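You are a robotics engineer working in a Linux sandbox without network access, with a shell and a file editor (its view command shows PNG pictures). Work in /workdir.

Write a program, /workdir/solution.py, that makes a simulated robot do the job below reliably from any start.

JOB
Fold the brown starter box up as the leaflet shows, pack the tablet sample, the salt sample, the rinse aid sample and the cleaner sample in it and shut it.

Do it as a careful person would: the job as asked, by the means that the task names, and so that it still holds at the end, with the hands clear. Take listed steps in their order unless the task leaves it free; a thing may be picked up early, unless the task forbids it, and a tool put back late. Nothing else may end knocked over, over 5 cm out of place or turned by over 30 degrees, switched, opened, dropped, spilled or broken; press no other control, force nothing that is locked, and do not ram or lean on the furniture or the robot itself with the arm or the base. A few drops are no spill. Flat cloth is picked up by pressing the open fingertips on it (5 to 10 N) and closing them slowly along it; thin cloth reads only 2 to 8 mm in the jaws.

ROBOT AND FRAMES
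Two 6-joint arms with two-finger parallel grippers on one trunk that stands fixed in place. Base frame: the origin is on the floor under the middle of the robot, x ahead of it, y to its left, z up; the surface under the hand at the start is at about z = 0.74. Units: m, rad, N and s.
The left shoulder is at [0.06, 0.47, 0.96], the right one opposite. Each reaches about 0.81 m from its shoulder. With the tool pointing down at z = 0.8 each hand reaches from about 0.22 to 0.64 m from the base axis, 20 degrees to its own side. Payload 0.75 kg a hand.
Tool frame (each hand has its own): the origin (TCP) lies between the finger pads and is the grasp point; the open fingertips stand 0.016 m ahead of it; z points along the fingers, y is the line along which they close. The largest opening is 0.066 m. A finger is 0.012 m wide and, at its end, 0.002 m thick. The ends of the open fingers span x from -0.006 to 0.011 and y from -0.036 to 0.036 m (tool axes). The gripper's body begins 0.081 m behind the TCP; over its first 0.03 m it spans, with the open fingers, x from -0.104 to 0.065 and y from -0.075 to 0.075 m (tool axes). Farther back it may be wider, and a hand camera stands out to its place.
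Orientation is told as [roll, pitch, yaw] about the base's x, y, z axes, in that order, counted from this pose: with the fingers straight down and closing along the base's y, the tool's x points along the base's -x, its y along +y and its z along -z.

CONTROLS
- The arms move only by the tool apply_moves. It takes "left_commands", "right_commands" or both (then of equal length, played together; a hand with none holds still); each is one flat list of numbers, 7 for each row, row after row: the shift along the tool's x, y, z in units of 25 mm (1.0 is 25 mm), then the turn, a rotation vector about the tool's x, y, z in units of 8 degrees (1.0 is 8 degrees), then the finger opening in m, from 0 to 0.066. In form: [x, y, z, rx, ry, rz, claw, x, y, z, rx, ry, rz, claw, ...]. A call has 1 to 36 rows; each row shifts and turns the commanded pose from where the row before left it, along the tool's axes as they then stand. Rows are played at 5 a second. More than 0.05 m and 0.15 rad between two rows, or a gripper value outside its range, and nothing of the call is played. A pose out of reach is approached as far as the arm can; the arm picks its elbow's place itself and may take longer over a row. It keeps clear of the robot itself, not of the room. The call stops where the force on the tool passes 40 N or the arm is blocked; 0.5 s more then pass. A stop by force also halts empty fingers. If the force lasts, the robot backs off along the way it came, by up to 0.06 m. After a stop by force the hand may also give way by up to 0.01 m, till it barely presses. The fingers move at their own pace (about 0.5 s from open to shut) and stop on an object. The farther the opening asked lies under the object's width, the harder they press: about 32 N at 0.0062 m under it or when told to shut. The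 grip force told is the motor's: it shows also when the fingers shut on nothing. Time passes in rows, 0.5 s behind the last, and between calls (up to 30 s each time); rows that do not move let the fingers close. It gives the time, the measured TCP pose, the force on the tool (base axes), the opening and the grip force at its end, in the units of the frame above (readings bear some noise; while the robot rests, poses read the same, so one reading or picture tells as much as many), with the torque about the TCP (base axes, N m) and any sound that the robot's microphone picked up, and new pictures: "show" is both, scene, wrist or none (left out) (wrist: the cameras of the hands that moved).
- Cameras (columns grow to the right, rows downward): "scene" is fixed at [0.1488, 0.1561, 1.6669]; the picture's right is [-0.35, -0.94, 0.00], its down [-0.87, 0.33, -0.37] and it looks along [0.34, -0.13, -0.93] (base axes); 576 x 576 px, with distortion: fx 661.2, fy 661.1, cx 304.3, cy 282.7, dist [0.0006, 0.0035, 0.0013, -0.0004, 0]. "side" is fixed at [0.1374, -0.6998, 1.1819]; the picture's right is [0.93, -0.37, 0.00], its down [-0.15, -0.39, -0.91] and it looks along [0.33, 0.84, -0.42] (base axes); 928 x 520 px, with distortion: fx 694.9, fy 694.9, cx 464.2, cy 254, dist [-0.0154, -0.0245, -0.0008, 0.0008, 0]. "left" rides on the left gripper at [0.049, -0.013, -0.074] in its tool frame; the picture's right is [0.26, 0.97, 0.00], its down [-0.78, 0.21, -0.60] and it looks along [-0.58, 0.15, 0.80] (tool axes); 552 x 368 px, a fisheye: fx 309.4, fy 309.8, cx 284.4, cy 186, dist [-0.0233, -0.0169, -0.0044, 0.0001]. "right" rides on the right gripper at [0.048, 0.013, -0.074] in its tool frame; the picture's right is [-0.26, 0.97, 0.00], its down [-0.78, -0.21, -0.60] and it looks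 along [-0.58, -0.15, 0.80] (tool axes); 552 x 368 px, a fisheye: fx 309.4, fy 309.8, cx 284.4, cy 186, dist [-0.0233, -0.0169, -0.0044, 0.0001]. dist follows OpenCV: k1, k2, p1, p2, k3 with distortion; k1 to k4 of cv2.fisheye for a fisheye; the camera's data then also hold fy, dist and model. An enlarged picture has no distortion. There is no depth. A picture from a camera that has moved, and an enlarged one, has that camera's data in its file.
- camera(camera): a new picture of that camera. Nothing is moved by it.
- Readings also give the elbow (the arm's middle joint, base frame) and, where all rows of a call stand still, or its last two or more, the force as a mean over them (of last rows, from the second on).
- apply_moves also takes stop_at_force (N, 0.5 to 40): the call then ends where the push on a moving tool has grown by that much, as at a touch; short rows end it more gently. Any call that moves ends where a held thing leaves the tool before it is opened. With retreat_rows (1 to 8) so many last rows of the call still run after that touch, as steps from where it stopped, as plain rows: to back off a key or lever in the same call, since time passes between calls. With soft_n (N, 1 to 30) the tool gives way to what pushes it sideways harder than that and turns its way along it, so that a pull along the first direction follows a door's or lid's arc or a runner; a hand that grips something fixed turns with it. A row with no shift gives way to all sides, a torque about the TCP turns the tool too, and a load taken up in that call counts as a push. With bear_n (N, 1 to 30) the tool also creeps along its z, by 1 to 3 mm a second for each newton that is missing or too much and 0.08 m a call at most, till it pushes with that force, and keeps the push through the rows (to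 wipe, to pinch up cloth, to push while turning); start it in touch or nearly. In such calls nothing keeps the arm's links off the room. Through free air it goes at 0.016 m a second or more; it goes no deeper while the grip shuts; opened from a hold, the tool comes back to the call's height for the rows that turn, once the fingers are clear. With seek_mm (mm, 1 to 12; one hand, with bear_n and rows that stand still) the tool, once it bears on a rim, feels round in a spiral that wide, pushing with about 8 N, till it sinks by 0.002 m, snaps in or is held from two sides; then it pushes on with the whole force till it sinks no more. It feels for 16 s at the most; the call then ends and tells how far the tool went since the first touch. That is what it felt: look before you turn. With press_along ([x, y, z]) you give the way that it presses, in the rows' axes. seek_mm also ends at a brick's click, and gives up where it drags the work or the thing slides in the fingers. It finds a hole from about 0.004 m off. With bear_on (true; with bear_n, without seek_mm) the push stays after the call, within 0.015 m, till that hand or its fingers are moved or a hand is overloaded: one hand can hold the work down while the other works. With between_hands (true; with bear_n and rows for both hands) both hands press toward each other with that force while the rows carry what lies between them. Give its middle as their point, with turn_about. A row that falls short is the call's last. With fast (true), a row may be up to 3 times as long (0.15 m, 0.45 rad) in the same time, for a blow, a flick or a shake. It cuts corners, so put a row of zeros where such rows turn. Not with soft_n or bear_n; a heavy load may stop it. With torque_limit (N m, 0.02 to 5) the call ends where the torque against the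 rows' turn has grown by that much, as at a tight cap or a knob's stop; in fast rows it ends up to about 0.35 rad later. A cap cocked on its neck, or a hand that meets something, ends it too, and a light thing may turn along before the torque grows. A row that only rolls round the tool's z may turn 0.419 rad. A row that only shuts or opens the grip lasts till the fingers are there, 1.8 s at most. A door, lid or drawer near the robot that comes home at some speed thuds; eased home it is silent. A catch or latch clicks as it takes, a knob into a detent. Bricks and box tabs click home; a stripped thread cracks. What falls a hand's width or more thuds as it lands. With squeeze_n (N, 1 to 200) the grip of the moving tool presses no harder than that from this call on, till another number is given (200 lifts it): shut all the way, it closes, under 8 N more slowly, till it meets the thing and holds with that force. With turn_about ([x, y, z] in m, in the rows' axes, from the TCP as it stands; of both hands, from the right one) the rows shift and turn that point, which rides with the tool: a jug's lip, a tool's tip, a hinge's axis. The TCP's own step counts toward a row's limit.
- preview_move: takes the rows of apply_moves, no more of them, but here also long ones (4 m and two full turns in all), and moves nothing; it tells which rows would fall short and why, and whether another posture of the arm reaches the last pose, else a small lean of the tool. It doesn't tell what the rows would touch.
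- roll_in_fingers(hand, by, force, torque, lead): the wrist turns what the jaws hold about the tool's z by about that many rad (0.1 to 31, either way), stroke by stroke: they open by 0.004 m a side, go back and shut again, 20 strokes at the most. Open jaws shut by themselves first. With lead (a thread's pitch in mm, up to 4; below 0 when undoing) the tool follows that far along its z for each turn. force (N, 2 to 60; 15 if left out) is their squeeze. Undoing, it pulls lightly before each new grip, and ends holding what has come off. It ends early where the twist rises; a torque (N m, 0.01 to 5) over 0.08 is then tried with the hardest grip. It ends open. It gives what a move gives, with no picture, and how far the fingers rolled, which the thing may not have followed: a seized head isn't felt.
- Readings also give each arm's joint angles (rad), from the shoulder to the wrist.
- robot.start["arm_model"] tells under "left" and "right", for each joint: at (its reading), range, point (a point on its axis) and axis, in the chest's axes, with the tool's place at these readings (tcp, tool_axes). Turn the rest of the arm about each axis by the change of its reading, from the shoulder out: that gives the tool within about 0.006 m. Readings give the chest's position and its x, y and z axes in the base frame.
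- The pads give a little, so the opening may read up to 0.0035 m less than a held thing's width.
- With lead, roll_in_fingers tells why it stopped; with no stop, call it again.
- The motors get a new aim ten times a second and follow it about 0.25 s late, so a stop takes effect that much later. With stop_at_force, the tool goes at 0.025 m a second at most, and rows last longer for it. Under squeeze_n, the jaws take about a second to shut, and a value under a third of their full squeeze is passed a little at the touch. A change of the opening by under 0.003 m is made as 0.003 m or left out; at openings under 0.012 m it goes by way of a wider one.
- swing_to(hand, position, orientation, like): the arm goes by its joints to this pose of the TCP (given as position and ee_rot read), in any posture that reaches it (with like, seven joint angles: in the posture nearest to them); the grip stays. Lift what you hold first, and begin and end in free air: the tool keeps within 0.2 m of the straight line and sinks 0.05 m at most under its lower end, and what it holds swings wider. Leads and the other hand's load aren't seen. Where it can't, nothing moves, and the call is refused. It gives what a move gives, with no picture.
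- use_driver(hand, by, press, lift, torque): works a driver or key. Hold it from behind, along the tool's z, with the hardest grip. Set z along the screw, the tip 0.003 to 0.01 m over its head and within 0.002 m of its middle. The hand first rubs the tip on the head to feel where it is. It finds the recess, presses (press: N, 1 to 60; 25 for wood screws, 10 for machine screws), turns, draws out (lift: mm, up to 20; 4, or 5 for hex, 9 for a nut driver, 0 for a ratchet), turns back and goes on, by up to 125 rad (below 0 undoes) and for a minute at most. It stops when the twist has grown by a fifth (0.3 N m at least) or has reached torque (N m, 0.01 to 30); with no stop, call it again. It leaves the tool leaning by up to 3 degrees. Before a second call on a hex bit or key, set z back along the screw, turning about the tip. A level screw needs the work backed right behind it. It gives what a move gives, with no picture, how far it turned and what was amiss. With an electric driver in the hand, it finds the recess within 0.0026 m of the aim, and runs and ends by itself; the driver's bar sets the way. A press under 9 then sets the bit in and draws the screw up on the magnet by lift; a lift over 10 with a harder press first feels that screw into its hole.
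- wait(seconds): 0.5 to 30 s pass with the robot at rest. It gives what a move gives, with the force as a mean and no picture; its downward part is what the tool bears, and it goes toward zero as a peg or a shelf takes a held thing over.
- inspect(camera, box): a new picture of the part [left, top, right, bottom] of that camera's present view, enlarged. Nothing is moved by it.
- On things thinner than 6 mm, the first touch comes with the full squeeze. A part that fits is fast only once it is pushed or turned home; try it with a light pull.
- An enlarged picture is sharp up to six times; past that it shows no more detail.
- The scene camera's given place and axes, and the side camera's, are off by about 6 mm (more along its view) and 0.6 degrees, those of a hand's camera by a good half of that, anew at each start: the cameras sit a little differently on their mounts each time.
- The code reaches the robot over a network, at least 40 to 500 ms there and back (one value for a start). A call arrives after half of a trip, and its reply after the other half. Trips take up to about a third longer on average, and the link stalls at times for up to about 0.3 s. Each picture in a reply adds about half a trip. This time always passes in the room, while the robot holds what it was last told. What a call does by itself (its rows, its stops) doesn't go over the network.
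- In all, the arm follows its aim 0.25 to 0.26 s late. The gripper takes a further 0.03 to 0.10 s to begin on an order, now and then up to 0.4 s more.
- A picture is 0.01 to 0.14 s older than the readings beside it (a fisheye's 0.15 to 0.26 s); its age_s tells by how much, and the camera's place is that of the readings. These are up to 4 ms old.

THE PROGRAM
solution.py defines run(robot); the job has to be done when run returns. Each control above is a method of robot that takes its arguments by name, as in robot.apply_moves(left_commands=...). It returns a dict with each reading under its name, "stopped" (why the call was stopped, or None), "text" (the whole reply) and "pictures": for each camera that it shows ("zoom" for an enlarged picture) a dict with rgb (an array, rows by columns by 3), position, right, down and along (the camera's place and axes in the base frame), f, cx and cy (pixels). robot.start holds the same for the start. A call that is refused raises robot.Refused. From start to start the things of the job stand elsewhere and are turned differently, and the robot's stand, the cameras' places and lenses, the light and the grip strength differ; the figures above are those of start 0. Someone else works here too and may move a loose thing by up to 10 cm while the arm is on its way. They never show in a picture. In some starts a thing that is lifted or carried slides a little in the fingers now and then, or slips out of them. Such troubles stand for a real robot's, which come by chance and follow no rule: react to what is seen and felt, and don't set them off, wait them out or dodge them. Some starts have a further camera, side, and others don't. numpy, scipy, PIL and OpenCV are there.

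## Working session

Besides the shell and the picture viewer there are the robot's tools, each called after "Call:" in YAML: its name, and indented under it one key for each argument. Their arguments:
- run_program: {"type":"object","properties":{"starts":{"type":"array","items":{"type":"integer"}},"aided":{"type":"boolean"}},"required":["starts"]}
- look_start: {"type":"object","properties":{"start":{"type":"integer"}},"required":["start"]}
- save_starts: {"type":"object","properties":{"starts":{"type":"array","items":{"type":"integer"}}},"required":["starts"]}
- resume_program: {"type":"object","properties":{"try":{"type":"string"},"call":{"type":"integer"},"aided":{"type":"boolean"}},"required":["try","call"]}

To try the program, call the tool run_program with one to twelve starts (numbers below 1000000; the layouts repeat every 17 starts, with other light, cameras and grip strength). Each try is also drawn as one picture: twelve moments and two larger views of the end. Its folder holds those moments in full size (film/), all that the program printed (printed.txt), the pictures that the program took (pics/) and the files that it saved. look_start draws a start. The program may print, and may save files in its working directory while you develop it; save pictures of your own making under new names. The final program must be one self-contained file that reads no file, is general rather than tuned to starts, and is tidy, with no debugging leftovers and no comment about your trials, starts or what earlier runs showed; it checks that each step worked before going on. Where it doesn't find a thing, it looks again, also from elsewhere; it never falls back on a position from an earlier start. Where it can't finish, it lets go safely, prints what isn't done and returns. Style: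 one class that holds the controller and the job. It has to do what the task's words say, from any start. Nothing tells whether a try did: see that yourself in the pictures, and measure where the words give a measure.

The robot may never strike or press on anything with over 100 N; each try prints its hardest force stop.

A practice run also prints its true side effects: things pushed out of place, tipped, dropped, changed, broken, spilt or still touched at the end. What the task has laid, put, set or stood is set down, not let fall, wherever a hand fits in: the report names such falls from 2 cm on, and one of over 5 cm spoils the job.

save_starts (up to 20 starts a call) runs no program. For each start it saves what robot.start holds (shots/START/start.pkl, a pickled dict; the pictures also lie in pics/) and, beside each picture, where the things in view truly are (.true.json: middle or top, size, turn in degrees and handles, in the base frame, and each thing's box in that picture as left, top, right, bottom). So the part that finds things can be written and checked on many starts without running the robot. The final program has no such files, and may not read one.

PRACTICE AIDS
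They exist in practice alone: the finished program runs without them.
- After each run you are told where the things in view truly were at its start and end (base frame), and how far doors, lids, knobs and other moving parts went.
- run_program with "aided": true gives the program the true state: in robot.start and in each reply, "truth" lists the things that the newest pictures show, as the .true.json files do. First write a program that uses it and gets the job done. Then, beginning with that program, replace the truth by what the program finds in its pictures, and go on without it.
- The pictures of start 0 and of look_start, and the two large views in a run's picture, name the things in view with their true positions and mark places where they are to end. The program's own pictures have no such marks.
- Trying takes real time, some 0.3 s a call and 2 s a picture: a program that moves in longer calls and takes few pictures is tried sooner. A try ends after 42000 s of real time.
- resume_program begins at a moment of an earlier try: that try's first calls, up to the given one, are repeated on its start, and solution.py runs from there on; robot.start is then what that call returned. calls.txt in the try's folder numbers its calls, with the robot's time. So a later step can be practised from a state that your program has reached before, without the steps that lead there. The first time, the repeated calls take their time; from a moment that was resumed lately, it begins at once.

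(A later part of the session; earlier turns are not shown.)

```bash
cd /workdir; cat src/25_plan* src/60_job*
```

```text
    def trace(self, hand, stops, finger=0, step=0.005, most=5.0, extra=FREE):
        """Lead a fingertip from stop to stop against a load; what it lags is made up by a push of at most so many N."""
        for point, tool, width, push in stops:
            self.glide(hand, point, tool, width, push + extra, step, finger)
            slope = self.tip_jacobian(hand, self.aim[hand])
            lag = point - self.tip(hand, finger, width=width)
            extra = extra + 0.7 * np.linalg.solve(slope / STIFFNESS @ slope.T, lag)
            extra = extra * min(1.0, most / (np.linalg.norm(extra) + 1e-9))
        return extra

    def come_down(self, hand, stop, finger=0):
        """Swing to above a stop and lower the fingertip to it."""
        point, tool, width, _ = stop
        above = np.r_[point[:2], max(point[2] + 0.03, TABLE + HOVER)]
        self.set_width(hand, width)
        self.swing(hand, self.posture(hand, above, tool, finger, width))
        self.glide(hand, point, tool, finger=finger, step=0.012)

    def withdraw(self, hand, way=FREE):
        """Ease the push, then leave by a shift and upward, and park."""
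        tool, width = self.chain(hand, self.aim[hand])[1], self.width[hand]
        here = self.tip(hand, 0, self.aim[hand], width)
        clear = here + way + UP * 0.004
        above = np.r_[clear[:2], max(clear[2] + 0.03, TABLE + HOVER)]
        track = [(self.aim[hand], width, self.push[hand] * share) for share in (0.5, 0.0)]
        track += self.line_track(hand, [(clear, tool, width, FREE), (above, tool, width, FREE)], 0.012, start=track[-1])
        self.play({hand: track})
        self.park(hand)

    def park(self, hand):
        if np.abs(self.aim[hand] - self.parked(hand)).max() > 0.01:
            self.swing(hand, self.parked(hand))

    def back_off(self):
        """Let go of whatever the hands hold or press, and take them out of the way."""
        for hand in sorted(HANDS, key=lambda hand: np.linalg.norm(self.push[hand])) * 2:
            try:
                if self.tip(hand)[2] < TABLE + 0.19:
                    self.set_width(hand, min(self.reply[hand + "_width"] + 0.012, OPEN))
                    self.withdraw(hand, -self.chain(hand, self.aim[hand])[1][:, 2] * 0.03)
                self.park(hand)
            except (Setback, self.robot.Refused):
                self.start_afresh(hand)

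    # ------------------------------------------------------------------ keeping clear

    @staticmethod
    def panel_grids():
        """Points all over each panel."""
        grids = {}
        for name, (_, _, _, corners, _) in PANELS.items():
            corners = np.array(corners, np.float32)
            spans = [np.linspace(low, high, 2 + int((high - low) / 8)) for low, high in zip(corners.min(0), corners.max(0))]
            grids[name] = np.array([(x, y, 0) for x in spans[0] for y in spans[1]
                                    if cv2.pointPolygonTest(corners, (float(x), float(y)), True) > -0.5]) * MM
        return grids

    def card_points(self, skip=()):
        """Points on those panels that stand up from the table."""
        points = np.vstack([shift + self.grids[name] @ axes.T
                            for name, (shift, axes) in self.panel_frames().items() if name not in skip])
        return points[points[:, 2] > TABLE + 0.007]

    def arm_points(self, hand, poses):
        """Points all over an arm in some poses of (joints, opening)."""
        shares = np.array([0.0, 0.25, 0.5])[:, None, None, None]
        points = np.vstack([(part[:, None] * shares + part * (1 - shares)).reshape(-1, 3)
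                            for q, width in poses for part in self.arm_parts(hand, q, width)[:-1]])
        return np.unique(np.round(points / 0.008), axis=0) * 0.008

    def gap(self, hand, q, width, points):
        """About how far a hand is from the nearest of some points."""
        tcp, tool, _, _ = self.chain(hand, q)
        local = (points - tcp) @ tool
        local = local[np.linalg.norm(local + [0, 0, 0.1], axis=1) < 0.16]
        if not len(local):
            return 0.04
        local[:, 1] = np.abs(local[:, 1])
        fingers = ((local - [0, width / 2, 0]) @ FINGER_FACES[:, :3].T + FINGER_FACES[:, 3]).max(1).min()
        blocks = np.maximum(HAND_BLOCKS[:, 0] - local[:, None], local[:, None] - HAND_BLOCKS[:, 1]).max(2).min()
        return min(fingers, blocks)

    def crowding(self, hand, q, width, card, arm):
        """By how many mm a hand lacks room from the table, the trunk, points on the card and points on the other arm."""
        tcp, tool, _, _ = self.chain(hand, q)
        body = tcp + np.vstack([part[4:] if len(part) > 8 else part for part in self.hand_parts(width)]) @ tool.T
        lacks = [TABLE + 0.012 - body[:, 2].min(),
                 0.008 + np.minimum(TRUNK_FRONT - body[:, 0], TRUNK_TOP - body[:, 2]).max(),
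                 0.006 - self.gap(hand, q, width, card), 0.022 - self.gap(hand, q, width, arm)]
        return np.maximum(lacks, 0) / MM

    @staticmethod
    def strain(q):
        """By how many degrees joints come too near their ends."""
        excess = np.maximum(np.maximum(EASY_LOW - q, q - EASY_HIGH), 0).sum() / DEG
        return excess + excess ** 2 / 10

    def rate(self, hand, options, card=None, arm=None):
        """Of options (cost, finger, stops), the one that the arm reaches best and with room to spare, and its poses."""
        card, arm = (np.zeros((0, 3)) if points is None else points for points in (card, arm))
        rated = []
        for cost, finger, stops in options:
            keys = [stops[i] for i in np.unique(np.linspace(0, len(stops) - 1, 5).round().astype(int))]
            poses = [(self.posture(hand, point, tool, finger, width), width) for point, tool, width, _ in keys]
            cost += np.abs(np.diff([q for q, _ in poses], axis=0)).max(initial=0) // 2.6 * 100
            rated.append((cost + max(self.strain(q) for q, _ in poses), finger, stops, poses))
        best = (np.inf,)
        for cost, finger, stops, poses in sorted(rated, key=lambda entry: entry[0]):
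            if cost >= best[0]:
                break
            lacks = np.max([self.crowding(hand, q, width, card, arm) for q, width in poses], 0)
            if cost + 2 * lacks.sum() < best[0]:
                best = cost + 2 * lacks.sum(), finger, stops, poses, lacks
        self.note_choice(hand, *best)
        return best[:4]

    def choose(self, hand, options, card=None, arm=None):
        return self.rate(hand, options, card, arm)[1:]

    def note_choice(self, hand, cost, finger, stops, poses, lacks):
        pass

    def bearing(self, hand, point):
        """The heading from a shoulder to a point, in degrees."""
        return np.arctan2(*(point - SHOULDER[hand])[1::-1]) / DEG

    def hold_down(self, hand, spots, poses, force=13.0):
        """Press the card on the table with both open fingertips, clear of the other hand in the given poses."""
        options = []
        for cost, spot in spots:
            point = self.on_box(*spot, CARD)
            for veer in range(-90, 91, 15):
                for tilt in range(0, 46, 5):
                    tool = attitude(self.bearing(hand, point) + veer, tilt)
                    corner = UP * abs(tool[2] @ [4.8, 0, 0.4]) * MM
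                    options += [(cost + abs(veer) / 30 + abs(tilt - 20) / 10 + (OPEN - width) * 60, 0,
                                 [(point + corner, tool, width, FREE)]) for width in (OPEN, 0.035, 0.01)]
        _, stops, _ = self.choose(hand, options, self.obstacles(), self.arm_points(OTHER[hand], poses))
        point, tool, width, _ = stops[0]
        self.come_down(hand, (point + UP * 0.008, tool, width, FREE))
        self.settle(hand, 1.5 * MM)
        self.play({hand: [(self.posture(hand, point + UP * height, tool), width, -UP * force * share)
                          for height, share in ((0.004, 0), (0.001, 0), (0, 0.15), (0, 0.4), (0, 0.7), (0, 1))]})

    # ------------------------------------------------------------------ the job

    def check(self):
        """See from above and from both hands where the box lies now and how its doubtful panels stand."""
        card = self.footprint()
        middle = (card.min(0) + card.max(0)) / 2
        views = [self.look("scene", middle, 2 * np.linalg.norm(card - middle, axis=1).max() + 0.06)]
        frames = self.panel_frames()
        centres = [frames[name][0] + frames[name][1] @ self.grids[name].mean(0) for name in self.doubtful]
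        for hand in HANDS if centres else ():
            views.append(self.glance(hand, (np.mean(centres, 0) + self.on_box(0, 0, 0) * 0.4) / 1.4))
        self.fit_box(views, self.doubtful)
        self.doubtful = []

    def fit_box(self, views, names):
        pass

    def attempt(self, what):
        """How often something has been tried before; it counts as tried once more."""
        self.tries[what] += 1
        return self.tries[what] - 1

    def persist(self, what, done, act, *details, moves=9):
        """Make one move after another, with a look after each, till the step is seen to be done."""
        for _ in range(moves):
            if done():
                return
            try:
                act(*details)
            except (Setback, self.robot.Refused) as setback:
                print(f"{what}: {setback}")
                self.back_off()
            self.check()
        if not done():
            raise Unfinished(what)

    def bring(self, x, y, front_room, lid_room):
        """Slide the box square to the robot and near x, y (y toward its front), keeping some room beyond both ends.

        Tells whether it had to be moved."""
        side, place = self.near(), self.estimate[SLOTS["box"]]
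        beside = side * self.clutter[np.abs(self.clutter[:, 0] - x) < 0.14, 1]
        low, high = beside[beside < -0.1].max(initial=-1) + lid_room, beside[beside > 0.1].min(initial=1) - front_room
        low, high = min(low, (low + high) / 2), max(high, (low + high) / 2)
        goal = np.array([x, side * np.clip(y, low, high), np.pi * (side > 0)])
        if (abs(place[0] - x) < 0.012 and abs(place[1] - goal[1]) < 0.025 and abs(wrap(place[2] - goal[2])) < 5 * DEG
                and low - 0.01 < side * place[1] < high + 0.01):
            return False
        self.drag(goal, {self.front_hand(): (0, -90 if self.angle("front") < 5 else 10), self.lid_hand(): (0, 175)})
        return True

    def raise_side(self, name, x):
        sign, hand = (1 if name.endswith("+") else -1), self.front_hand()
        if self.bring(x, 0.01, 0.22, 0.3):
            return
        if self.angle(name) < 9:
            return self.crack(hand, name, -35, 0.045, 30)
        spots = [(abs(y + 10) / 8 + abs(x - 30) / 30, (-sign * x, y)) for x in (0, 25) for y in (-20, 0, 20, 40)]
        self.fold_over(hand, name, -35, self.on_panel(name, sign * 136.5, -35),
                       min(160 + 6 * self.attempt(("fold", name)), 175), spots)

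    def turn_ear(self, name, x):
        hand, end = (self.front_hand(), -1) if name.startswith("ear") else (self.lid_hand(), 1)
        if not self.bring(x, 0.01, 0.22, 0.3):
            spots = [(abs(y) / 20 + abs(x) / 30, (x, -end * y)) for x in (-25, 0, 25) for y in (0, 20, 40)]
            self.fold_ear(hand, name, spots, min(135 + 8 * self.attempt(("fold", name)), 155))

    def close_front(self):
        hand = self.front_hand()
        if self.angle("front") < 30 and self.bring(0.395, 0.01, 0.22, 0.3):
            return
        if self.on_panel("inner", 0, -165.5)[2] < TABLE + 0.0095:
            self.crack(hand, "inner", 0, 0.042, 38)
        elif self.angle("front") < 30:
            self.fold_over(hand, "front", 0, self.on_panel("inner", 0, -165.5), 100,
                           [(abs(y + 10) / 8, (0, y)) for y in range(-10, 31, 10)], 4)
        else:
            self.roll_front([(abs(y - 40) / 8 + abs(x) / 10, (x, y)) for x in (-15, 0, 15) for y in (40, 50, 58)])

    def raise_wing(self, name, x):
        sign, hand = (1 if name.endswith("+") else -1), self.lid_hand()
        if self.bring(x, 0.07, 0.095, 0.335):
            return
        if self.angle(name) < 9:
            return self.crack(hand, name, 196, 0.0375, 26)
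        spots = [(abs(x - 20) / 10 + abs(y - 170) / 15, (-sign * x, y)) for x in (-20, 0, 25, 50) for y in range(130, 176, 15)]
        self.fold_over(hand, name, 196, self.on_panel(name, sign * 124.5, 196),
                       min(163 + 8 * self.attempt(("fold", name)), 180), spots)

    def raise_flap(self):
        """The flap is left short of square: its spring against the front wall is what holds the lid shut."""
        hand = self.lid_hand()
        if self.bring(0.385, 0.055, 0.095, 0.335):
            return
        if self.angle("flap") < 9:
            return self.crack(hand, "flap", 0, 0.0365, 26)
        spots = [(abs(x) / 10 + abs(y - 180) / 15, (x, y)) for x in (-25, 0, 25) for y in range(130, 176, 15)]
        self.fold_over(hand, "flap", 0, self.on_panel("flap", 0, 286), 115 + 8 * self.attempt(("fold", "flap")), spots, 4)

    def pack_sample(self, name):
        try:
            if name in self.samples:
                self.pack(name)
        except (Setback, self.robot.Refused) as setback:
            print(f"packing the {name} sample: {setback}")
            self.back_off()
        self.find_sample(name)

    def close_lid(self):
        if self.angle("back") < 22:
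            self.raise_back(70)
        else:
            self.shut_lid()

    def survey_table(self):
        for name in SAMPLES:
            self.find_sample(name)
        self.map_clutter(self.look("scene"))

    def fold_tray(self):
        near, far = ("+", "-")[::self.near()]
        for name, x in (("side" + near, 0.4), ("side" + far, 0.355)):
            self.persist("raising the side walls", lambda: self.angle(name) > 85, self.raise_side, name, x)
        for name, x in (("ear" + far, 0.355), ("rear" + far, 0.355), ("ear" + near, 0.395), ("rear" + near, 0.395)):
            self.persist("turning the ears in", lambda: self.angle(name) > 62, self.turn_ear, name, x)
        self.persist("rolling the front wall over",
                     lambda: self.angle("front") > 80 and self.angle("top") + self.angle("inner") > 170, self.close_front)

    def fold_lid(self):
        near, far = ("+", "-")[::self.near()]
        for name, x in (("wing" + near, 0.4), ("wing" + far, 0.365)):
            self.persist("raising the lid's wings", lambda: self.angle(name) > 89, self.raise_wing, name, x)
        self.persist("raising the lid's flap", lambda: self.angle("flap") > 50, self.raise_flap)

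    def fill(self):
        self.survey_table()
        for name in list(SAMPLES) * 2:
            self.find_sample(name)
            self.persist(f"packing the {name} sample", lambda: self.is_packed(name), self.pack_sample, name)

    def shut(self):
        self.persist("shutting the lid", lambda: self.angle("back") + self.angle("lid") > 172, self.close_lid, moves=5)

    def work(self):
        self.calibrate()
        self.survey_table()
        self.fold_tray()
        self.fold_lid()
        self.fill()
        self.shut()
```

```bash
cd /workdir; cat src/40_fold*
```

```text
    # ------------------------------------------------------------------ folding

    def near(self):
        """The sign of the box's x on the side toward the robot."""
        return 1 if np.cos(self.yaw()) < 0 else -1

    def front_hand(self):
        return "left" if self.near() > 0 else "right"

    def lid_hand(self):
        return OTHER[self.front_hand()]

    def angle(self, name):
        return self.estimate[SLOTS[name]][0] / DEG

    def crease(self, name, along):
        """A point on a panel's crease, with the level direction from the panel toward it."""
        _, pivot, axis, _, _ = PANELS[name]
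        spot = np.where(np.array(axis) == 0, pivot, along)
        return self.on_box(*spot, CARD / 2), about_z(self.yaw()) @ np.array([-axis[1], axis[0], 0.0]) * -1

    def drag(self, goal, spots):
        """Slide the box to a place (x, y, yaw) with one shut fingertip of each hand."""
        start = self.estimate[SLOTS["box"]].copy()
        change = np.r_[goal[:2] - start[:2], wrap(goal[2] - start[2])]
        press, tools, poses = -UP * 5.0, {}, {hand: [(self.aim[hand], 0.0)] for hand in HANDS}

        def at(share, spot):
            x, y, yaw = start + change * share
            return np.array([x, y, TABLE]) + about_z(yaw) @ np.array([*spot, CARD + 0.5]) * MM

        for hand, spot in spots.items():
            options, card, arm = [], self.obstacles(), self.arm_points(OTHER[hand], poses[OTHER[hand]][:1])
            for tilt in range(5, 46, 5):
                for roll in range(-90, 91, 45):
                    tool = attitude(self.bearing(hand, at(0.5, spot)), tilt, roll)
                    lacks = self.crowding(hand, self.posture(hand, at(0, spot), tool), 0.0, card, arm)
                    options.append((abs(tilt - 15) / 10 + abs(roll) / 45 + 2 * lacks.sum(), 0,
                                    [(at(share, spot), tool, 0.0, FREE) for share in (0, 1)]))
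            _, stops, poses[hand] = self.choose(hand, options)
            point, tools[hand], _, _ = stops[0]
            self.come_down(hand, (point + UP * 0.008, tools[hand], 0.0, FREE))
            self.settle(hand, 1.5 * MM)
            self.play({hand: self.line_track(hand, [(point + UP * 0.002, tools[hand], 0.0, FREE),
                                                    (point, tools[hand], 0.0, press)], 0.003)})
        offset = {hand: (self.tip(hand) - at(0, spot)) * [1, 1, 0] for hand, spot in spots.items()}
        count = 2 + int(max(np.linalg.norm(at(1, spot) - at(0, spot)) for spot in spots.values()) / 0.005)
        self.play({hand: [(self.posture(hand, at(share, spot) + offset[hand], tools[hand]), 0.0, press)
                          for share in np.linspace(0, 1, count)[1:]] for hand, spot in spots.items()})
        for _ in range(3):
            miss = {hand: (at(1, spot) + offset[hand] - self.tip(hand)) * [1, 1, 0] for hand, spot in spots.items()}
            if max(np.linalg.norm(value) for value in miss.values()) < 0.003:
                break
            self.play({hand: self.line_track(hand, [(self.tip(hand, 0, self.aim[hand]) + miss[hand], tools[hand], 0.0,
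                                                     press)], 0.003) for hand in spots})
        self.play({hand: self.line_track(hand, [(self.tip(hand), tools[hand], 0.0, press)], 0.004) for hand in spots})
        self.estimate[SLOTS["box"]] = start + change
        for hand in spots:
            self.withdraw(hand)

    def crack(self, hand, name, along, length, most):
        """Break a flat panel's crease: with one fingertip pressed down inside it, squeeze the panel's edge and tip up.

        Friction alone lifts the edge, so the fingertip has to stand square on it."""
        tried = self.attempt(("crack", name))
        hinge, inward = self.crease(name, along + (0, 8, -8)[tried % 3])
        inside, axis = min(OPEN - length - 0.006, 0.017), np.cross(UP, inward)
        options = []
        for flip in (1, -1):
            for lean in range(-24, 25, 2):
                slant = np.arcsin(straddling(inward, 0, lean, flip)[2] @ unit([4.8, 0, 0.4])) / DEG
                pivot = hinge + inward * inside + UP * (CARD / 2 + 4.8 * abs(np.sin(slant * DEG))) * MM
                options.append((abs(slant + 2) * 0.6, flip,
                                [(pivot, straddling(inward, tilt, lean, flip), OPEN - 0.005, FREE) for tilt in (0, -most)]))
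        finger, stops, _ = self.choose(hand, options, self.obstacles(self.carried("front") + [name]))
        pivot, level = stops[0][:2]
        skew = 0.0

        def row(height, tip_up, width, inner=0.0, outer=0.0, order=None):
            """The inner and the outer fingertip press down with so many N."""
            tool = turn(axis * tip_up * DEG) @ about_z(skew) @ level
            q = self.posture(hand, pivot + UP * height * MM, tool, finger, width)
            torque = np.cross(tool[:, 1] * finger * width / 2, UP * (outer - inner))
            return q + self.joint_axes(hand, q)[0] @ torque / STIFFNESS, order or width, -UP * (inner + outer)

        def stand():
            """Aiming from where the hand really stands keeps stray loads off the pinched edge."""
            across = self.chain(hand, self.joints(hand))[1][:, 1] * finger
            return self.tip(hand, finger), np.arcsin(across @ axis), self.reply[hand + "_width"]

        def rise():
            return (self.tip(hand, -finger) - self.tip(hand, finger))[2]

        self.come_down(hand, (pivot + UP * 0.01, turn(axis * -5 * DEG) @ level, OPEN, FREE), finger)
        self.settle(hand)
        width = length + inside - 0.002
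        track = [row(6, -5, OPEN), row(4, -5, OPEN, 0, 0.5), row(2.7, -5, OPEN, 0, 1.5)]
        track += [row(2.5, -5, gap, 0, 1.5) for gap in np.linspace(OPEN, width, 4)[1:]]
        track += [row(1, -4.2, width, 1, 2), row(0, -3.7, width, 4, 3), row(0, -3.5, width, 6, 4)]
        self.doubtful = [name]
        self.play({hand: track}, squeeze_n=6)
        self.note_crack(hand, finger, rise(), 0, 0)
        pivot, skew, width = stand()
        order, tipped, press = width - 0.018, -3.5, 10.0
        self.play({hand: [row(0, tipped, width - less * MM, 7, 4, order) for less in (0.5, 1, 1, 1, 1)]})
        self.note_crack(hand, finger, rise(), 0, stand()[2] - width)
        for tip_up in (-3, -1, 2, 5, 8, 11, *range(14, most + 1, 4)):
            pivot, skew, width = stand()
            squeeze = min(0.62 * press, 12.5)
            press = np.clip(press + 32 - np.linalg.norm(self.reply[hand + "_contact_force"]), 15, min(press + 5, 23))
            self.play({hand: [row(0, tipped + (tip_up - tipped) * share, width, press, np.interp(tip_up, (-3, 5), (1, -3)), order)
                              for share in (0.5, 1)]}, squeeze_n=squeeze)
            self.note_tip(hand, press, width)
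            tipped = tip_up
            if self.reply[hand + "_width"] < order + 0.005 and self.reply[hand + "_grip_force"] < 2.5:
                break
        else:
            self.reply = self.robot.wait(seconds=2.5)
        self.note_crack(hand, finger, rise(), tipped, stand()[2] - order - 0.018)
        pivot, skew, width = stand()
        self.play({hand: [row(0, tipped, width, 9, 0, order), row(0, tipped, min(width + 0.005, OPEN), 5),
                          row(0, 0.8 * tipped, min(width + 0.01, OPEN), 2.5), row(1, 0.6 * tipped, OPEN),
                          row(3, 0.4 * tipped, OPEN), row(6, 0.2 * tipped, OPEN), row(12, 0, OPEN)]})
        self.estimate[SLOTS[name]] = max(0.68 * (tipped * 1.3 - 10), 0) * DEG
        self.withdraw(hand)

    def note_tip(self, *details):
        pass

    def note_crack(self, *details):
        pass

    @staticmethod
    def swept(inward, angle):
        """Along a panel that is folded by an angle, and the way that it moves on."""
        c, s = np.cos(angle * DEG), np.sin(angle * DEG)
        return UP * s - inward * c, UP * c + inward * s

    def lifting_stops(self, hinge, inward, edge, tool, width):
        """Stops at which the flat of the outer finger takes a raised edge along till its panel is steep."""
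        reach = edge - hinge
        length, first = np.linalg.norm(reach), np.arctan2(reach[2], -reach @ inward) / DEG
        down = unit(tool[:, 2] - np.cross(inward, UP) * (np.cross(inward, UP) @ tool[:, 2]))
        below = min(0.013, (edge[2] - TABLE - 0.002 - abs(tool[2] @ [0.0048, 0, 0.0004])) / -down[2])
        stops = [(edge + down * below - inward * 0.013, tool, width, FREE)]
        for angle in (first, *np.arange(first + 12, 65, 18), max(72, first + 5)):
            outward, forward = self.swept(inward, angle)
            bite = np.interp(angle, (20, 60), (4.5, 1.0))
            stops.append((hinge + outward * length + down * below, tool, width, forward * (angle > first) * 1.5 - outward * bite))
        return stops

    def fold_over(self, hand, name, along, edge, peak, spots, dwell=8.0, width=0.03):
        """Lift a cracked panel by its edge and press it far over, for it to stand up when it has sprung back."""
        hinge, inward = self.crease(name, along)
        radius, options = np.linalg.norm(edge - hinge) - 0.012, []
        for flip in (1, -1):
            for tilt in (28, 22, 16, 10):
                for lean in range(-40, 41, 4):
                    stops = self.lifting_stops(hinge, inward, edge, straddling(inward, tilt, lean, flip), width)
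                    for angle in (*np.arange(95, peak - 5, 22), peak, peak):
                        outward, forward = self.swept(inward, angle)
                        stops.append((hinge + outward * radius - forward * 0.003,
                                      straddling(inward, min(tilt, 15), lean, flip), width, forward * (0.04 + angle / 2000) / radius))
                    options.append(((28 - tilt) / 3 + abs(lean) / 12, -flip, stops))
        finger, stops, poses = self.choose(hand, options, self.obstacles(self.carried(name)))
        self.hold_down(OTHER[hand], spots, poses)
        self.come_down(hand, stops[0], finger)
        self.settle(hand)
        self.doubtful = self.carried(name)
        self.glide(hand, *stops[1], 0.003, finger)
        self.trace(hand, stops[2:], finger, 0.004)
        self.reply = self.robot.wait(seconds=dwell)
        self.estimate[SLOTS[name]] = 0.58 * peak * DEG
        self.withdraw(hand, UP * 0.025 - inward * 0.02)
        self.withdraw(OTHER[hand])

    def carried(self, name):
        """A panel and all that hang on it."""
        return [name] + [other for child in FOLDS if PANELS[child][0] == name for other in self.carried(child)]

    def on_panel(self, name, x, y):
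        shift, axes = self.panel_frames()[name]
        return shift + axes @ [x * MM, y * MM, 0]

    def fold_ear(self, hand, name, spots, peak=135, dwell=4.0):
        """Turn an ear far round into the box. It is pushed low down, lest its side wall give way instead."""
        sign, end = (1 if name.endswith("+") else -1), (-1 if name.startswith("ear") else 1)
        shift, axes = self.panel_frames()[PANELS[name][0]]
        outward, along = about_z(self.yaw()) @ [sign, 0, 0], about_z(self.yaw()) @ [0, end, 0]
        first, options = self.angle(name), []

        def stop(angle, way, flip, width, force):
            c, s = np.cos(angle * DEG), np.sin(angle * DEG)
            forward = axes @ [0, -end * s, c]
            point = shift + axes @ np.array([sign * 100, end * (68 + 44 * c), 44 * s]) * MM - forward * 0.002
            point[2] = TABLE + np.interp(angle, (first, peak), (19, 10)) * MM
            y = unit(np.cross(way, np.cross(UP, forward))) * flip
            return point, np.stack([np.cross(y, way), y, way], 1), width, forward * force

        for out in (6, 10, 14):
            for lean in (15, 20, 25, 30, 35):
                way = unit(-UP - outward * np.tan(out * DEG) - along * np.tan(lean * DEG))
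                for flip in (1, -1):
                    stops = [stop(first - 16, way, flip, 0.04, 0), stop(first, way, flip, 0.025, 0.3)]
                    stops += [stop(angle, way, flip, 0.016, 0.8) for angle in (*np.linspace(first, peak, 7)[1:], peak)]
                    finger = -1 if stops[1][1][:, 1] @ outward < 0 else 1
                    options.append((abs(out - 10) / 3 + abs(lean - 25) / 5, finger, stops))
        finger, stops, poses = self.choose(hand, options, self.obstacles([name, PANELS[name][0]]))
        self.hold_down(OTHER[hand], spots, poses)
        self.doubtful = self.carried(PANELS[name][0])
        self.come_down(hand, stops[0], finger)
        self.trace(hand, stops[1:], finger, most=3.0)
        self.estimate[SLOTS[name]] = 0.58 * peak * DEG
        self.reply = self.robot.wait(seconds=dwell)
        self.glide(hand, *stops[-4][:2], width=0.02, finger=finger)
        self.withdraw(hand, -stops[-4][1][:, 2] * 0.04)
        self.withdraw(OTHER[hand])

    def roll_front(self, spots):
        """Roll the wall top and the inner wall over the ears, and squeeze the tabs into their slots.

        The back of the inner finger does the rolling. It lets the front wall lean out a little, so that the wall top
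        slides over the ears and draws the sides upright."""
        hand, inward = self.front_hand(), self.crease("front", 0)[1]
        _, y, z = self.in_box(self.on_panel("inner", 0, -165.5))
        way = [(y - 20, z - 12, 28, 48, 0, 0), (-98, 74, 28, 48, 1, 0), (-78, 77, 28, 48, 1.5, 0), (-62, 78, 28, 48, 2, 0),
               (-49, 72, 28, 52, 2, -1), (-41, 62, 25, 56, 1.5, -2), (-38, 51, 20, 58, 0.5, -2.5), (-39, 43, 15, 58, 0.5, -3),
               (-39, 35, 10, 50, 0, -3), (-39, 27, 3, 39, 0, -3), (-40, 19, -5, 37, 0, -2), (-42, 13, -12, 37, 0, -1)]
        options = [(abs(lean) / 12, flip,
                    [(self.on_box(0, y, z), straddling(inward, tilt, lean, flip), width * MM, inward * on + UP * up)
                     for y, z, tilt, width, on, up in way]) for flip in (1, -1) for lean in range(-18, 19, 6)]
        finger, stops, poses = self.choose(hand, options, self.obstacles(self.carried("front")))

        def clamping(tilt):
            tool = turn(np.cross(inward, UP) * (tilt + 12) * DEG) @ stops[-1][1]
            along = np.cross(inward, UP)
            return self.on_box(0, -73, 47) + unit(tool[:, 2] - along * (along @ tool[:, 2])) * 0.032, tool

        poses.append((self.posture(hand, *clamping(-28), -finger, 0.012), 0.012))
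        self.hold_down(OTHER[hand], spots, poses)
        self.doubtful = ["side+", "side-", "ear+", "ear-", *self.carried("front")]
        self.come_down(hand, stops[0], finger)
        self.play({hand: [(self.aim[hand], stops[0][2], FREE)]}, squeeze_n=200)
        clicks = self.clicks
        self.trace(hand, stops[1:], finger)
        for tilt, order in ((-12, 0.03), (-12, 0.025), (-12, 0), (-16, 0), (-20, 0), (-24, 0), (-28, 0), (-12, 0), (0, 0),
                            (-12, 0), (-20, 0), (-28, 0)):
            goal = self.posture(hand, *clamping(tilt), -finger, max(order, self.reply[hand + "_width"]))
            self.play({hand: [(q, order, FREE) for q in np.linspace(self.aim[hand], goal, 4)[[1, 2, 3, 3]]]})
            self.note_clamp(hand, tilt)
            if self.clicks >= clicks + 2:
                break
        self.set_width(hand, 0.035)
        self.glide(hand, self.on_box(0, -68, 30), clamping(0)[1])
        for name in self.doubtful:
            self.estimate[SLOTS[name]] = 90 * DEG
        self.withdraw(hand)
        self.withdraw(OTHER[hand])

    def note_clamp(self, hand, tilt):
        pass

    # ------------------------------------------------------------------ the lid

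    def hold_tray(self):
        """Take a side wall between the jaws, with the hand leaning out of the lid's way."""
        hand, options = self.front_hand(), []
        for name in ("side+", "side-"):
            hinge, inward = self.crease(name, -18)
            for flip in (1, -1):
                for lean in range(-46, 47, 4):
                    tool = straddling(inward, 0, lean, flip)
                    toward_lid = tool[:, 2] @ about_z(self.yaw())[:, 1]
                    if toward_lid > 0.3:
                        options.append((abs(toward_lid - 0.55) * 40, 0, [(hinge + UP * 0.029, tool, 0.03, FREE)]))
        _, stops, poses = self.choose(hand, options, self.obstacles(["side+", "side-"]))
        point, tool, width, _ = stops[0]
        self.come_down(hand, (point + UP * 0.03, tool, width, FREE))
        self.settle(hand)
        self.glide(hand, point)
        self.set_width(hand, 0.0, squeeze_n=200)
        self.glide(hand, point, push=-UP * 9)
        return poses

    def raise_back(self, top):
        """Lift the lid by a wing, which turns between the pads, till the back wall's crease has given way."""
        hand, options, kept = self.lid_hand(), [], self.estimate.copy()
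        arm = self.arm_points(OTHER[hand], self.hold_tray())
        self.doubtful = ["rear+", "rear-", *self.carried("back")]
        for name, sign in (("wing+", 1), ("wing-", -1)):
            path, self.estimate = [], kept.copy()
            for angle in np.linspace(self.angle("back"), top, 8):
                self.estimate[SLOTS["back"]], self.estimate[SLOTS["lid"]] = angle * DEG, 0.2 * angle * DEG
                axes = self.panel_frames()[name][1]
                path.append((self.on_panel(name, sign * 103, 170), axes[:, 0] * -sign, axes[:, 1], axes[:, 2], angle))
            for flip in (1, -1):
                for slip in (0.8, 0.9, 1.0):
                    stops = []
                    for point, root, along, normal, angle in path:
                        lean = (10 + slip * angle) * DEG
                        way = root * np.cos(lean) - along * np.sin(lean)
                        stops.append((point, np.stack([np.cross(normal * flip, way), normal * flip, way], 1), 0.0, along * 1.0))
                    options.append((abs(slip - 0.8) * 10, 0, stops))
        self.estimate = kept
        _, stops, _ = self.choose(hand, options, None, arm)
        point, tool, _, _ = stops[0]
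        self.come_down(hand, (point - tool[:, 2] * 0.03, tool, 0.04, FREE))
        self.settle(hand)
        self.glide(hand, point)
        self.set_width(hand, 0.0, squeeze_n=8)
        self.trace(hand, stops[1:], most=2.0)
        self.reply = self.robot.wait(seconds=4)
        self.trace(hand, [(point, tool, width, FREE) for point, tool, width, _ in stops[-2:-4:-1]], most=1.0)
        self.set_width(hand, 0.04)
        self.withdraw(hand, -stops[-3][1][:, 2] * 0.04)
        self.estimate[SLOTS["back"]] = 0.5 * top * DEG
        self.set_width(OTHER[hand], 0.02)
        self.withdraw(OTHER[hand])

    def on_lid(self, angle, radius, height):
        """A point (mm) beside the lid, when the back wall is upright and the lid folded by an angle; and the way it shuts."""
        hinge, inward = self.crease("back", 0)
        outward, forward = self.swept(inward, 90 + angle)
        return hinge + UP * 0.045 + (outward * radius - forward * height) * MM, forward

    def lowering_stops(self):
        """One finger pushes the back wall up and the lid far over; the other finger ends behind the back wall."""
        hinge, inward = self.crease("back", 0)
        reach = self.on_panel("lid", 0, 249.5) - hinge
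        first = np.arctan2(reach[2], -reach @ inward) / DEG
        options = []
        for flip in (1, -1):
            for lean in range(-24, 25, 6):
                tool = straddling(inward, 48, lean, flip)
                ramp = (inward * np.sin(20 * DEG) - UP * np.cos(20 * DEG)) * 0.028 - inward * 0.003
                stops = [(hinge + reach + ramp - inward * back, tool, 0.02, FREE) for back in (0.025, 0.005)]
                for angle in np.linspace(first, 66, 4)[1:]:
                    outward, forward = self.swept(inward, angle)
                    stops.append((hinge + outward * 0.177 + ramp, tool, 0.02, forward * 0.4 - outward * 0.5))
                outward, forward = self.swept(inward, 82)
                stops.append((hinge + outward * 0.14 - forward * 0.003, tool, 0.03, forward * 0.5))
                for angle, radius in ((10, 82), (22, 64), (35, 54), (47, 48), (57, 48), (64, 48), (64, 48)):
                    point, forward = self.on_lid(angle, radius, 2.5)
                    stops.append((point, straddling(inward, 44, lean, flip), 0.057, forward * 70 / radius))
                options.append((abs(lean) / 8, flip, stops))
        return self.choose(self.lid_hand(), options)

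    def tucking_stops(self, arm):
        """From the top of the front wall round the flap; then one finger on the lid and one bending the flap in."""
        inward = self.crease("front", 0)[1]
        round_flap = [(-67, 48, 55, 0), (-72, 54, 55, 0), (-100, 62, 50, 0), (-95, 125, 35, 0), (-40, 150, 15, 40)]
        tuck = [(48, 25, 66, 0), (62, 25, 66, 0), (67, 25, 66, 0), (67, 32, 50, 0.6), (67, 40, 38, 1.4), (72, 40, 38, 1.4),
                (77.5, 40, 38, 1.4), (78.5, 28, 46, 0), (80, 15, 60, 0), (85, 12, 62, 0), (90, 10, 62, 0)]
        options = []
        for flip in (1, -1):
            for lean in range(-24, 25, 6):
                stops = [(self.on_box(0, y, z), straddling(inward, tilt, lean, flip), width * MM, FREE)
                         for y, z, tilt, width in round_flap]
                for angle, tilt, width, squeeze in tuck:
                    point, forward = self.on_lid(angle, 98, 2)
                    stops.append((point, straddling(inward, tilt - 90 + max(angle, 67), lean, flip), width * MM,
                                  forward * 0.6 * (angle > 62) + inward * squeeze))
                options.append((abs(lean) / 6, flip, stops))
        return self.choose(self.front_hand(), options, None, arm)

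    def shut_lid(self):
        """Fold the lid down, tuck the springy flap in behind the front wall, and press the lid home."""
        front, rear, inward = self.front_hand(), self.lid_hand(), self.crease("front", 0)[1]
        pusher, lowering, poses = self.lowering_stops()
        finger, stops, _ = self.tucking_stops(self.arm_points(rear, poses[-1:]))
        point, tool, _, _ = stops[0]
        self.come_down(front, (point + UP * 0.008, tool, 0.0, FREE))
        self.settle(front)
        self.play({front: self.line_track(front, [(point + UP * 0.001, tool, 0.0, FREE), (point, tool, 0.0, -UP * 2),
                                                  (point, tool, 0.0, -UP * 5)], 0.003)})
        self.doubtful = ["rear+", "rear-", *self.carried("back")]
        self.come_down(rear, lowering[0], pusher)
        self.trace(rear, lowering[1:], pusher, most=2.0)
        self.play({front: self.line_track(front, stops[:2], 0.002, finger)})
        self.note_step()
        self.play({front: self.line_track(front, stops[2:6], 0.012, finger)})
        self.settle(front)
        self.note_step()
        self.note_lid()
        self.trace(front, stops[6:], finger, 0.004, most=2.5)
        self.estimate[SLOTS["back"]] = self.estimate[SLOTS["lid"]] = self.estimate[SLOTS["flap"]] = 90 * DEG
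        self.reply = self.robot.wait(seconds=8)
        self.withdraw(rear, UP * 0.01 + inward * 0.015)
        self.withdraw(front)

    def note_step(self):
        pass

    def note_lid(self):
        pass
```

View /workdir/start0/pics/000_scene.png

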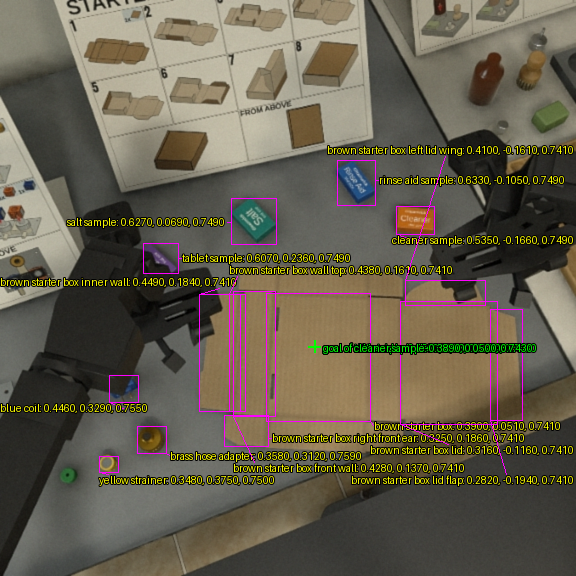

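```bash
cd /workdir; cat exp/lib_a.py exp/a.py exp/all.py exp/six.py dev/mk.py dev/last.sh dev/logs.sh dev/off.py dev/mont.py
```

```text
class Base(Dev):
    verbose=0; only=None; cracks=False; aided=True
    def __init__(s,*a): super().__init__(*a); s.sidecam=getattr(s,'sidecam',None); s.notes=[]; s.checks=[]; s.ops=getattr(s,'ops',0)
    def note_choice(s,hand,cost,finger,stops,poses,lacks):
        if s.verbose: log('  choice',hand,'cost %.0f'%cost,'lacks',lacks.round(0),'at',s.in_box(stops[0][0]).round(0),'z',(stops[0][1][:,2]@about_z(s.yaw())).round(2),'q',np.degrees(poses[0][0]).round(0))
        if cost>15 and cost<250 or lacks.sum()>4: s.notes.append('%s%.0f%s'%(hand[0],cost,lacks.round().astype(int).tolist() if lacks.sum()>1 else ''))
    def peek(s,P=None,size=.2):
        s.look('scene',s.on_box(0,0,0) if P is None else P,size); f=s.robot.fresh
        return {k:round(x['now']) for k,x in f.items() if 'now' in x and abs(x['now'])>1.5 and (s.only is None or k in s.only)}
    def trace(s,hand,stops,finger=0,step=.005,most=5.0,extra=FREE):
        for st in stops:
            extra=super().trace(hand,[st],finger,step,most,extra)
            if s.verbose>2: s.side(st[0],.2)
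            if s.verbose: log('    ',s.in_box(st[0]).round(0),'lag',((st[0]-s.tip(hand,finger))@about_z(s.yaw())/MM).round(0),'x',(extra@about_z(s.yaw())).round(1),'w%.0f'%(s.reply[hand+'_width']*1e3),'F',np.round(s.reply[hand+'_contact_force']).astype(int),'q',np.degrees(s.aim[hand]).round().astype(int),s.peek(st[0]) if s.verbose>1 else '')
        if s.aided and s.doubtful: s.notes.append('held '+' '.join('%s%d'%kv for kv in s.peek(stops[-1][0]).items() if kv[0] in s.doubtful))
        return extra
    def note_crack(s,h,f,rise,x,dw):
        s.notes.append('r%.1f'%(rise*1e3)+('@%d dw%.0f'%(x,dw*1e3) if x else ''))
    def note_tip(s,h,P,w):
        if s.cracks: s.notes.append('%.0f/%.0f/%.0f'%(P,s.reply[h+'_grip_force'],(w-s.reply[h+'_width'])*1e3))
    def note_clamp(s,h,t): s.notes.append('%d:%.0f'%(t,s.reply[h+'_width']*1e3))
    def note_seen(s,n,q,p): s.notes.append('seen %.2f %s'%(q,None if p is None else ((p-s.samples[n][0])*[1e3,1e3,57]).round().astype(int).tolist()))
    def fit_box(s,views,names):
        before=s.estimate.copy(); s.robot.look_near(s); s.adopt()
        s.checks.append(dict(views=[i for i,v in enumerate(s.views) if any(v['rgb'] is w['rgb'] for w in views)],names=list(names),before=before,truth=s.estimate.copy(),fresh=set(s.robot.recent),op=s.op,samples=dict(s.samples)))
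        s.robot.recent=set(); b=s.estimate[SLOTS['box']]; d=(b-before[SLOTS['box']]); d[2]=wrap(d[2])
        log('%2d c%d t%.0f %s'%(s.ops,s.robot.n,s.reply['time'],s.op),'|',' '.join(s.notes),'=>',' '.join('%s%.0f'%(k,s.angle(k)) for k in FOLDS if abs(s.estimate-s.last)[SLOTS[k]]>2*DEG),'@%.0f,%.0f,%.0f'%(b[0]*1e3,b[1]*1e3,b[2]/DEG) if s.op=='drag' or np.abs(d*[1e3,1e3,100]).max()>2.5 else '','d%s'%(d*[1e3,1e3,57]).round().astype(int).tolist() if np.abs(d*[1e3,1e3,100]).max()>2.5 else '')
        s.notes=[]; s.op=''
    def check(s):
        s.robot.recent=set(); super().check(); s.last=s.estimate.copy(); s.checkpoint(str(s.ops)); s.ops+=1
    def calibrate(s):
        super().calibrate(); s.last=s.estimate.copy(); s.op='cal'; s.check()
    def back_off(s): s.notes.append('BACKOFF'); super().back_off()
def _tag(name):
    def f(s,*a,**k):
        s.op=' '.join([name]+[str(x) for x in a if isinstance(x,str) and x not in HANDS]); return getattr(StarterBoxJob,name)(s,*a,**k)
    setattr(Base,name,f)
for _n in('drag','crack','fold_over','fold_ear','roll_front','pack','pull_sample','raise_back','shut_lid'): _tag(_n)
def print(*a):
    if 'stopped' not in a[0]: log('   PRINT',*a)
class Exp(Base):
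    def probe(self, hand, name, along, length, want, squeeze, press=15, yaw=0, lat=0, flips=(1,-1), dig0=3):
        hinge, inward = self.crease(name, along)
        inside, axis = min(OPEN - length - 0.006, 0.017), np.cross(UP, inward)
        options = []
        for flip in flips:
            for lean in range(-32, 33, 1):
                slant = np.arcsin(straddling(inward, 0, lean, flip)[2] @ unit([4.8, 0, 0.4])) / DEG
                pivot = hinge + inward * inside + UP * (CARD / 2 + 4.8 * abs(np.sin(slant * DEG))) * MM
                options.append((abs(slant - want)*3 , flip,
                                [(pivot, about_z(yaw*DEG)@straddling(inward, tilt, lean, flip), OPEN - 0.005, FREE) for tilt in (0, -10)]))
        finger, stops, _ = self.choose(hand, options, self.obstacles(self.carried("front") + [name]))
        pivot, level = stops[0][:2]
        slant = np.arcsin(level[2] @ unit([4.8, 0, 0.4])) / DEG
        skew = 0.0; side=0
        def row(height, tip_up, width, inner=0.0, outer=0.0, order=None):
            tool = turn(axis * tip_up * DEG) @ about_z(skew) @ level
            q = self.posture(hand, pivot + UP * height * MM, tool, finger, width)
            torque = np.cross(tool[:, 1] * finger * width / 2, UP * (outer - inner))
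            return q + self.joint_axes(hand, q)[0] @ torque / STIFFNESS, order or width, -UP * (inner + outer)+inward*side
        def stand():
            across = self.chain(hand, self.joints(hand))[1][:, 1] * finger
            return self.tip(hand, finger), np.arcsin(across @ axis)-np.arcsin(level[:,1]*finger@axis), self.reply[hand + "_width"]
        def phi(): return -np.arcsin(self.chain(hand, self.joints(hand))[1][2, 1] * finger) / DEG
        def dz(): return np.sin(phi()*DEG)*self.reply[hand+'_width']*1e3
        self.come_down(hand, (pivot + UP * 0.01, turn(axis * -5 * DEG) @ level, OPEN, FREE), finger)
        self.settle(hand)
        width = length + inside - 0.002
        track = [row(6, -5, OPEN), row(4, -5, OPEN, 0, 0.5), row(2.7, -5, OPEN, 0, 1.5)]
        track += [row(2.5, -5, gap, 0, 1.5) for gap in np.linspace(OPEN, width, 4)[1:]]
        track += [row(1, -4, width, 1, 2), row(0, -3.3, width, 4, 3), row(0, -3.1, width, 5, 4)]
        self.play({hand: track}, squeeze_n=squeeze)
        pivot, skew, width = stand(); z=[dz()]; dig=dig0
        for k in range(1):
            self.play({hand: [row(0, -3.1, width, press, dig, self.width[hand])] * 2}); z.append(dz())
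            if z[-1]<z[0]+.15: break
        order = width - 0.014
        self.play({hand: [row(0, -3.1, width - less * MM, press, dig, order) for less in (0.5, 1, 1, 1)]})
        self.look('scene',pivot,.2); b1=np.r_[self.robot.T['box']['centre'][:2],self.robot.T['box']['yaw']/1e3]*1e3; self.side(pivot,.12); self.wz(hand,-finger); z.append(dz()); w0=self.reply[hand + "_width"]; F=np.linalg.norm(self.reply[hand+'_contact_force']); out=[]; tip_up=phi(); side=lat; a=0
        for k in range(12):
            pivot, skew, w = stand(); tip_up+=2.5 if a<6 else 1.0 if a<11 else .6
            self.play({hand: [row(0, tip_up, w, press, -1.5, order)]}); self.look('scene',pivot,.2); a=self.robot.T[name]['now']
            out.append('%.1f:%.1f:%.1f'%(a,dz()-z[-1]-length*1e3*np.sin(a*DEG),(w0-self.reply[hand+'_width'])*1e3))
            g=self.reply[hand+'_grip_force']
            if a>12.2 or g<1.5: break
            gg=g
        b=self.estimate[SLOTS['box']]*[1e3,1e3,57.3]; b2=np.r_[self.robot.T['box']['centre'][:2],self.robot.T['box']['yaw']/1e3]*1e3
        log('d%d'%dig,(b1-b).round(),(b2-b1).round(),'s%.0f g%d P%d y%d l%d f%d'%(slant,squeeze,press,yaw,lat,finger),'z',np.round(z,1),'F%.0f>%.0f'%(F,np.linalg.norm(self.reply[hand+'_contact_force'])),'dw %.1f %.1f'%((width-w0)*1e3,(w0-self.reply[hand+'_width'])*1e3),'grip%.1f'%g,' '.join(out))
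        pivot, skew, width = stand(); side=0
        self.play({hand: [row(0, tip_up, width, 9, 0, order), row(0, tip_up, min(width + 0.005, OPEN), 5),
                          row(0, 0.8 * tip_up, min(width + 0.01, OPEN), 2.5), row(1, 0.6 * tip_up, OPEN),
                          row(3, 0.4 * tip_up, OPEN), row(6, 0.2 * tip_up, OPEN), row(12, 0, OPEN)]})
        self.withdraw(hand)
    def wz(s,h,f):
        v=dict(s.wp,camera=h,joints={h:s.read_joints(h) for h in HANDS}); u,w=s.project(v,s.tip(h,f)); s.robot.inspect(camera=h,box=[int(u-54),int(w-36),int(u+54),int(w+36)])
    def main(s):
        s.wp={k:v for k,v in s.look('left').items() if k not in('brown','light')}
        for want,g,k in ((0,8,{}),(0,11,{}),(0,11,dict(dig0=7)),(0,11,dict(press=24)),(0,15,dict(press=24,dig0=6)),(0,8,dict(press=24,dig0=6))):
            try: s.probe('left','side-',-35,.045,want,g,**k)
            except Setback: s.back_off()
            s.robot.recent=set(); s.look('scene',s.on_box(0,0,0),.4); s.adopt()
            if s.angle('side-')>1.5 or 'box' not in s.robot.recent: log('end',s.angle('side-'),s.robot.recent); break
class Exp(Base):
    def main(s):
        if not s.ops: s.calibrate(); s.survey_table()
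        if s.angle('wing+')<12 and s.angle('wing-')<12: s.fold_tray()
        if s.angle('back')<10: s.fold_lid(); s.fill()
        s.shut(); log('DONE')
class Exp(Base):
    cracks=1
    def main(s):
        if not s.ops: s.calibrate(); s.survey_table()
        near, far = ("+", "-")[::s.near()]; F,B=s.front_hand(),s.lid_hand()
        for i,(x,hand,name,along,L,most) in enumerate(((.35,F,'side'+far,-35,.045,30),(.35,B,'wing'+far,196,.0375,26),(.395,F,'side'+near,-35,.045,30),(.4,B,'wing'+near,196,.0375,26),(.395,F,'inner',0,.042,38),(.385,B,'flap',0,.0365,26))):
            if i in(0,2) and s.bring(x,.01,.19,.32): s.check()
            for k in range(2):
                try: s.crack(hand,name,along,L,most)
                except Setback: s.back_off()
                s.check()
                if s.angle(name)>5: break
"""mk.py exp.py [run_dir checkpoint]: builds solution.py for a practice run"""
import sys,glob,pickle,base64,zlib
src=''.join(open(f).read() for f in sorted(glob.glob('src/[1-8]*.py')))+open('dev/devlib.py').read()+''.join(open(f).read() for f in sorted(glob.glob('exp/lib_*.py')))+open(sys.argv[1]).read()
st='None'
if len(sys.argv)>2:
    d=glob.glob(f'runs/{sys.argv[2]}'+('' if '_' in sys.argv[2] else '*'))[0]; b=open(f'{d}/ck_{sys.argv[3]}.pkl','rb').read(); st=f'__import__("base64").b64decode({base64.b64encode(b)!r})'
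    print('resume',d,'call',pickle.loads(b)['_n'])
src+=f'\ndef run(robot): devrun(robot,Exp,{st})\n'
compile(src,'s','exec'); open('solution.py','w').write(src)
#!/bin/bash
cd /workdir; d=$(ls -d runs/* | tail -1); echo $d; cut -c1-${1:-220} $d/log.txt
#!/bin/bash
# logs.sh n [width]
cd /workdir; for d in $(ls -d runs/* | tail -$1); do echo "== $d"; cut -c1-${2:-200} $d/log.txt; done
import glob,pickle,sys
OFFLINE=True
exec(''.join(open(f).read() for f in sorted(glob.glob('/workdir/src/[1-8]*.py')))+open('/workdir/dev/devlib.py').read())
class FakeRobot:
    Refused=Exception
    def __init__(s,start): s.start=start
def fresh(start): return Dev(FakeRobot(pickle.load(open(f'/workdir/shots/{start}/start.pkl','rb'))))
def loadrun(run):
    d=glob.glob(f'/workdir/runs/{run}*')[0]; D=pickle.load(open(d+'/views.pkl','rb')); j=fresh(0); j.mount=D['mount']; j.scene_camera=D['scene_camera']; j.estimate=D['estimate']; V=[]
    for v in D['views']:
        w=StarterBoxJob.as_view(j,v['camera'],v); w.update(v); V.append(w)
    return j,V
def grid(ims,cols,out='/workdir/view/a.png',scale=1):
    h=max(i.shape[0] for i in ims); w=max(i.shape[1] for i in ims); M=np.zeros((-(-len(ims)//cols)*h,cols*w,3),np.uint8)
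    for k,i in enumerate(ims): M[k//cols*h:k//cols*h+i.shape[0],k%cols*w:k%cols*w+i.shape[1]]=i
    cv2.imwrite(out,cv2.resize(M,None,fx=scale,fy=scale,interpolation=cv2.INTER_AREA))
import sys, cv2, numpy as np
def mont(files,out,cols,scale=1.0,label=True):
    ims=[]
    for f in files:
        im=cv2.imread(f)
        if im is None: continue
        im=cv2.resize(im,None,fx=scale,fy=scale,interpolation=cv2.INTER_AREA if scale<1 else cv2.INTER_CUBIC)
        if label: cv2.putText(im,f[-28:],(3,14),0,0.45,(0,255,255),1)
        ims.append(im)
    h=max(i.shape[0] for i in ims); w=max(i.shape[1] for i in ims)
    rows=(len(ims)+cols-1)//cols
    M=np.zeros((rows*h,cols*w,3),np.uint8)
    for k,i in enumerate(ims):
        M[k//cols*h:k//cols*h+i.shape[0],k%cols*w:k%cols*w+i.shape[1]]=i
    cv2.imwrite(out,M)
if __name__=='__main__':
    mont(sys.argv[4:],sys.argv[1],int(sys.argv[2]),float(sys.argv[3]))
```

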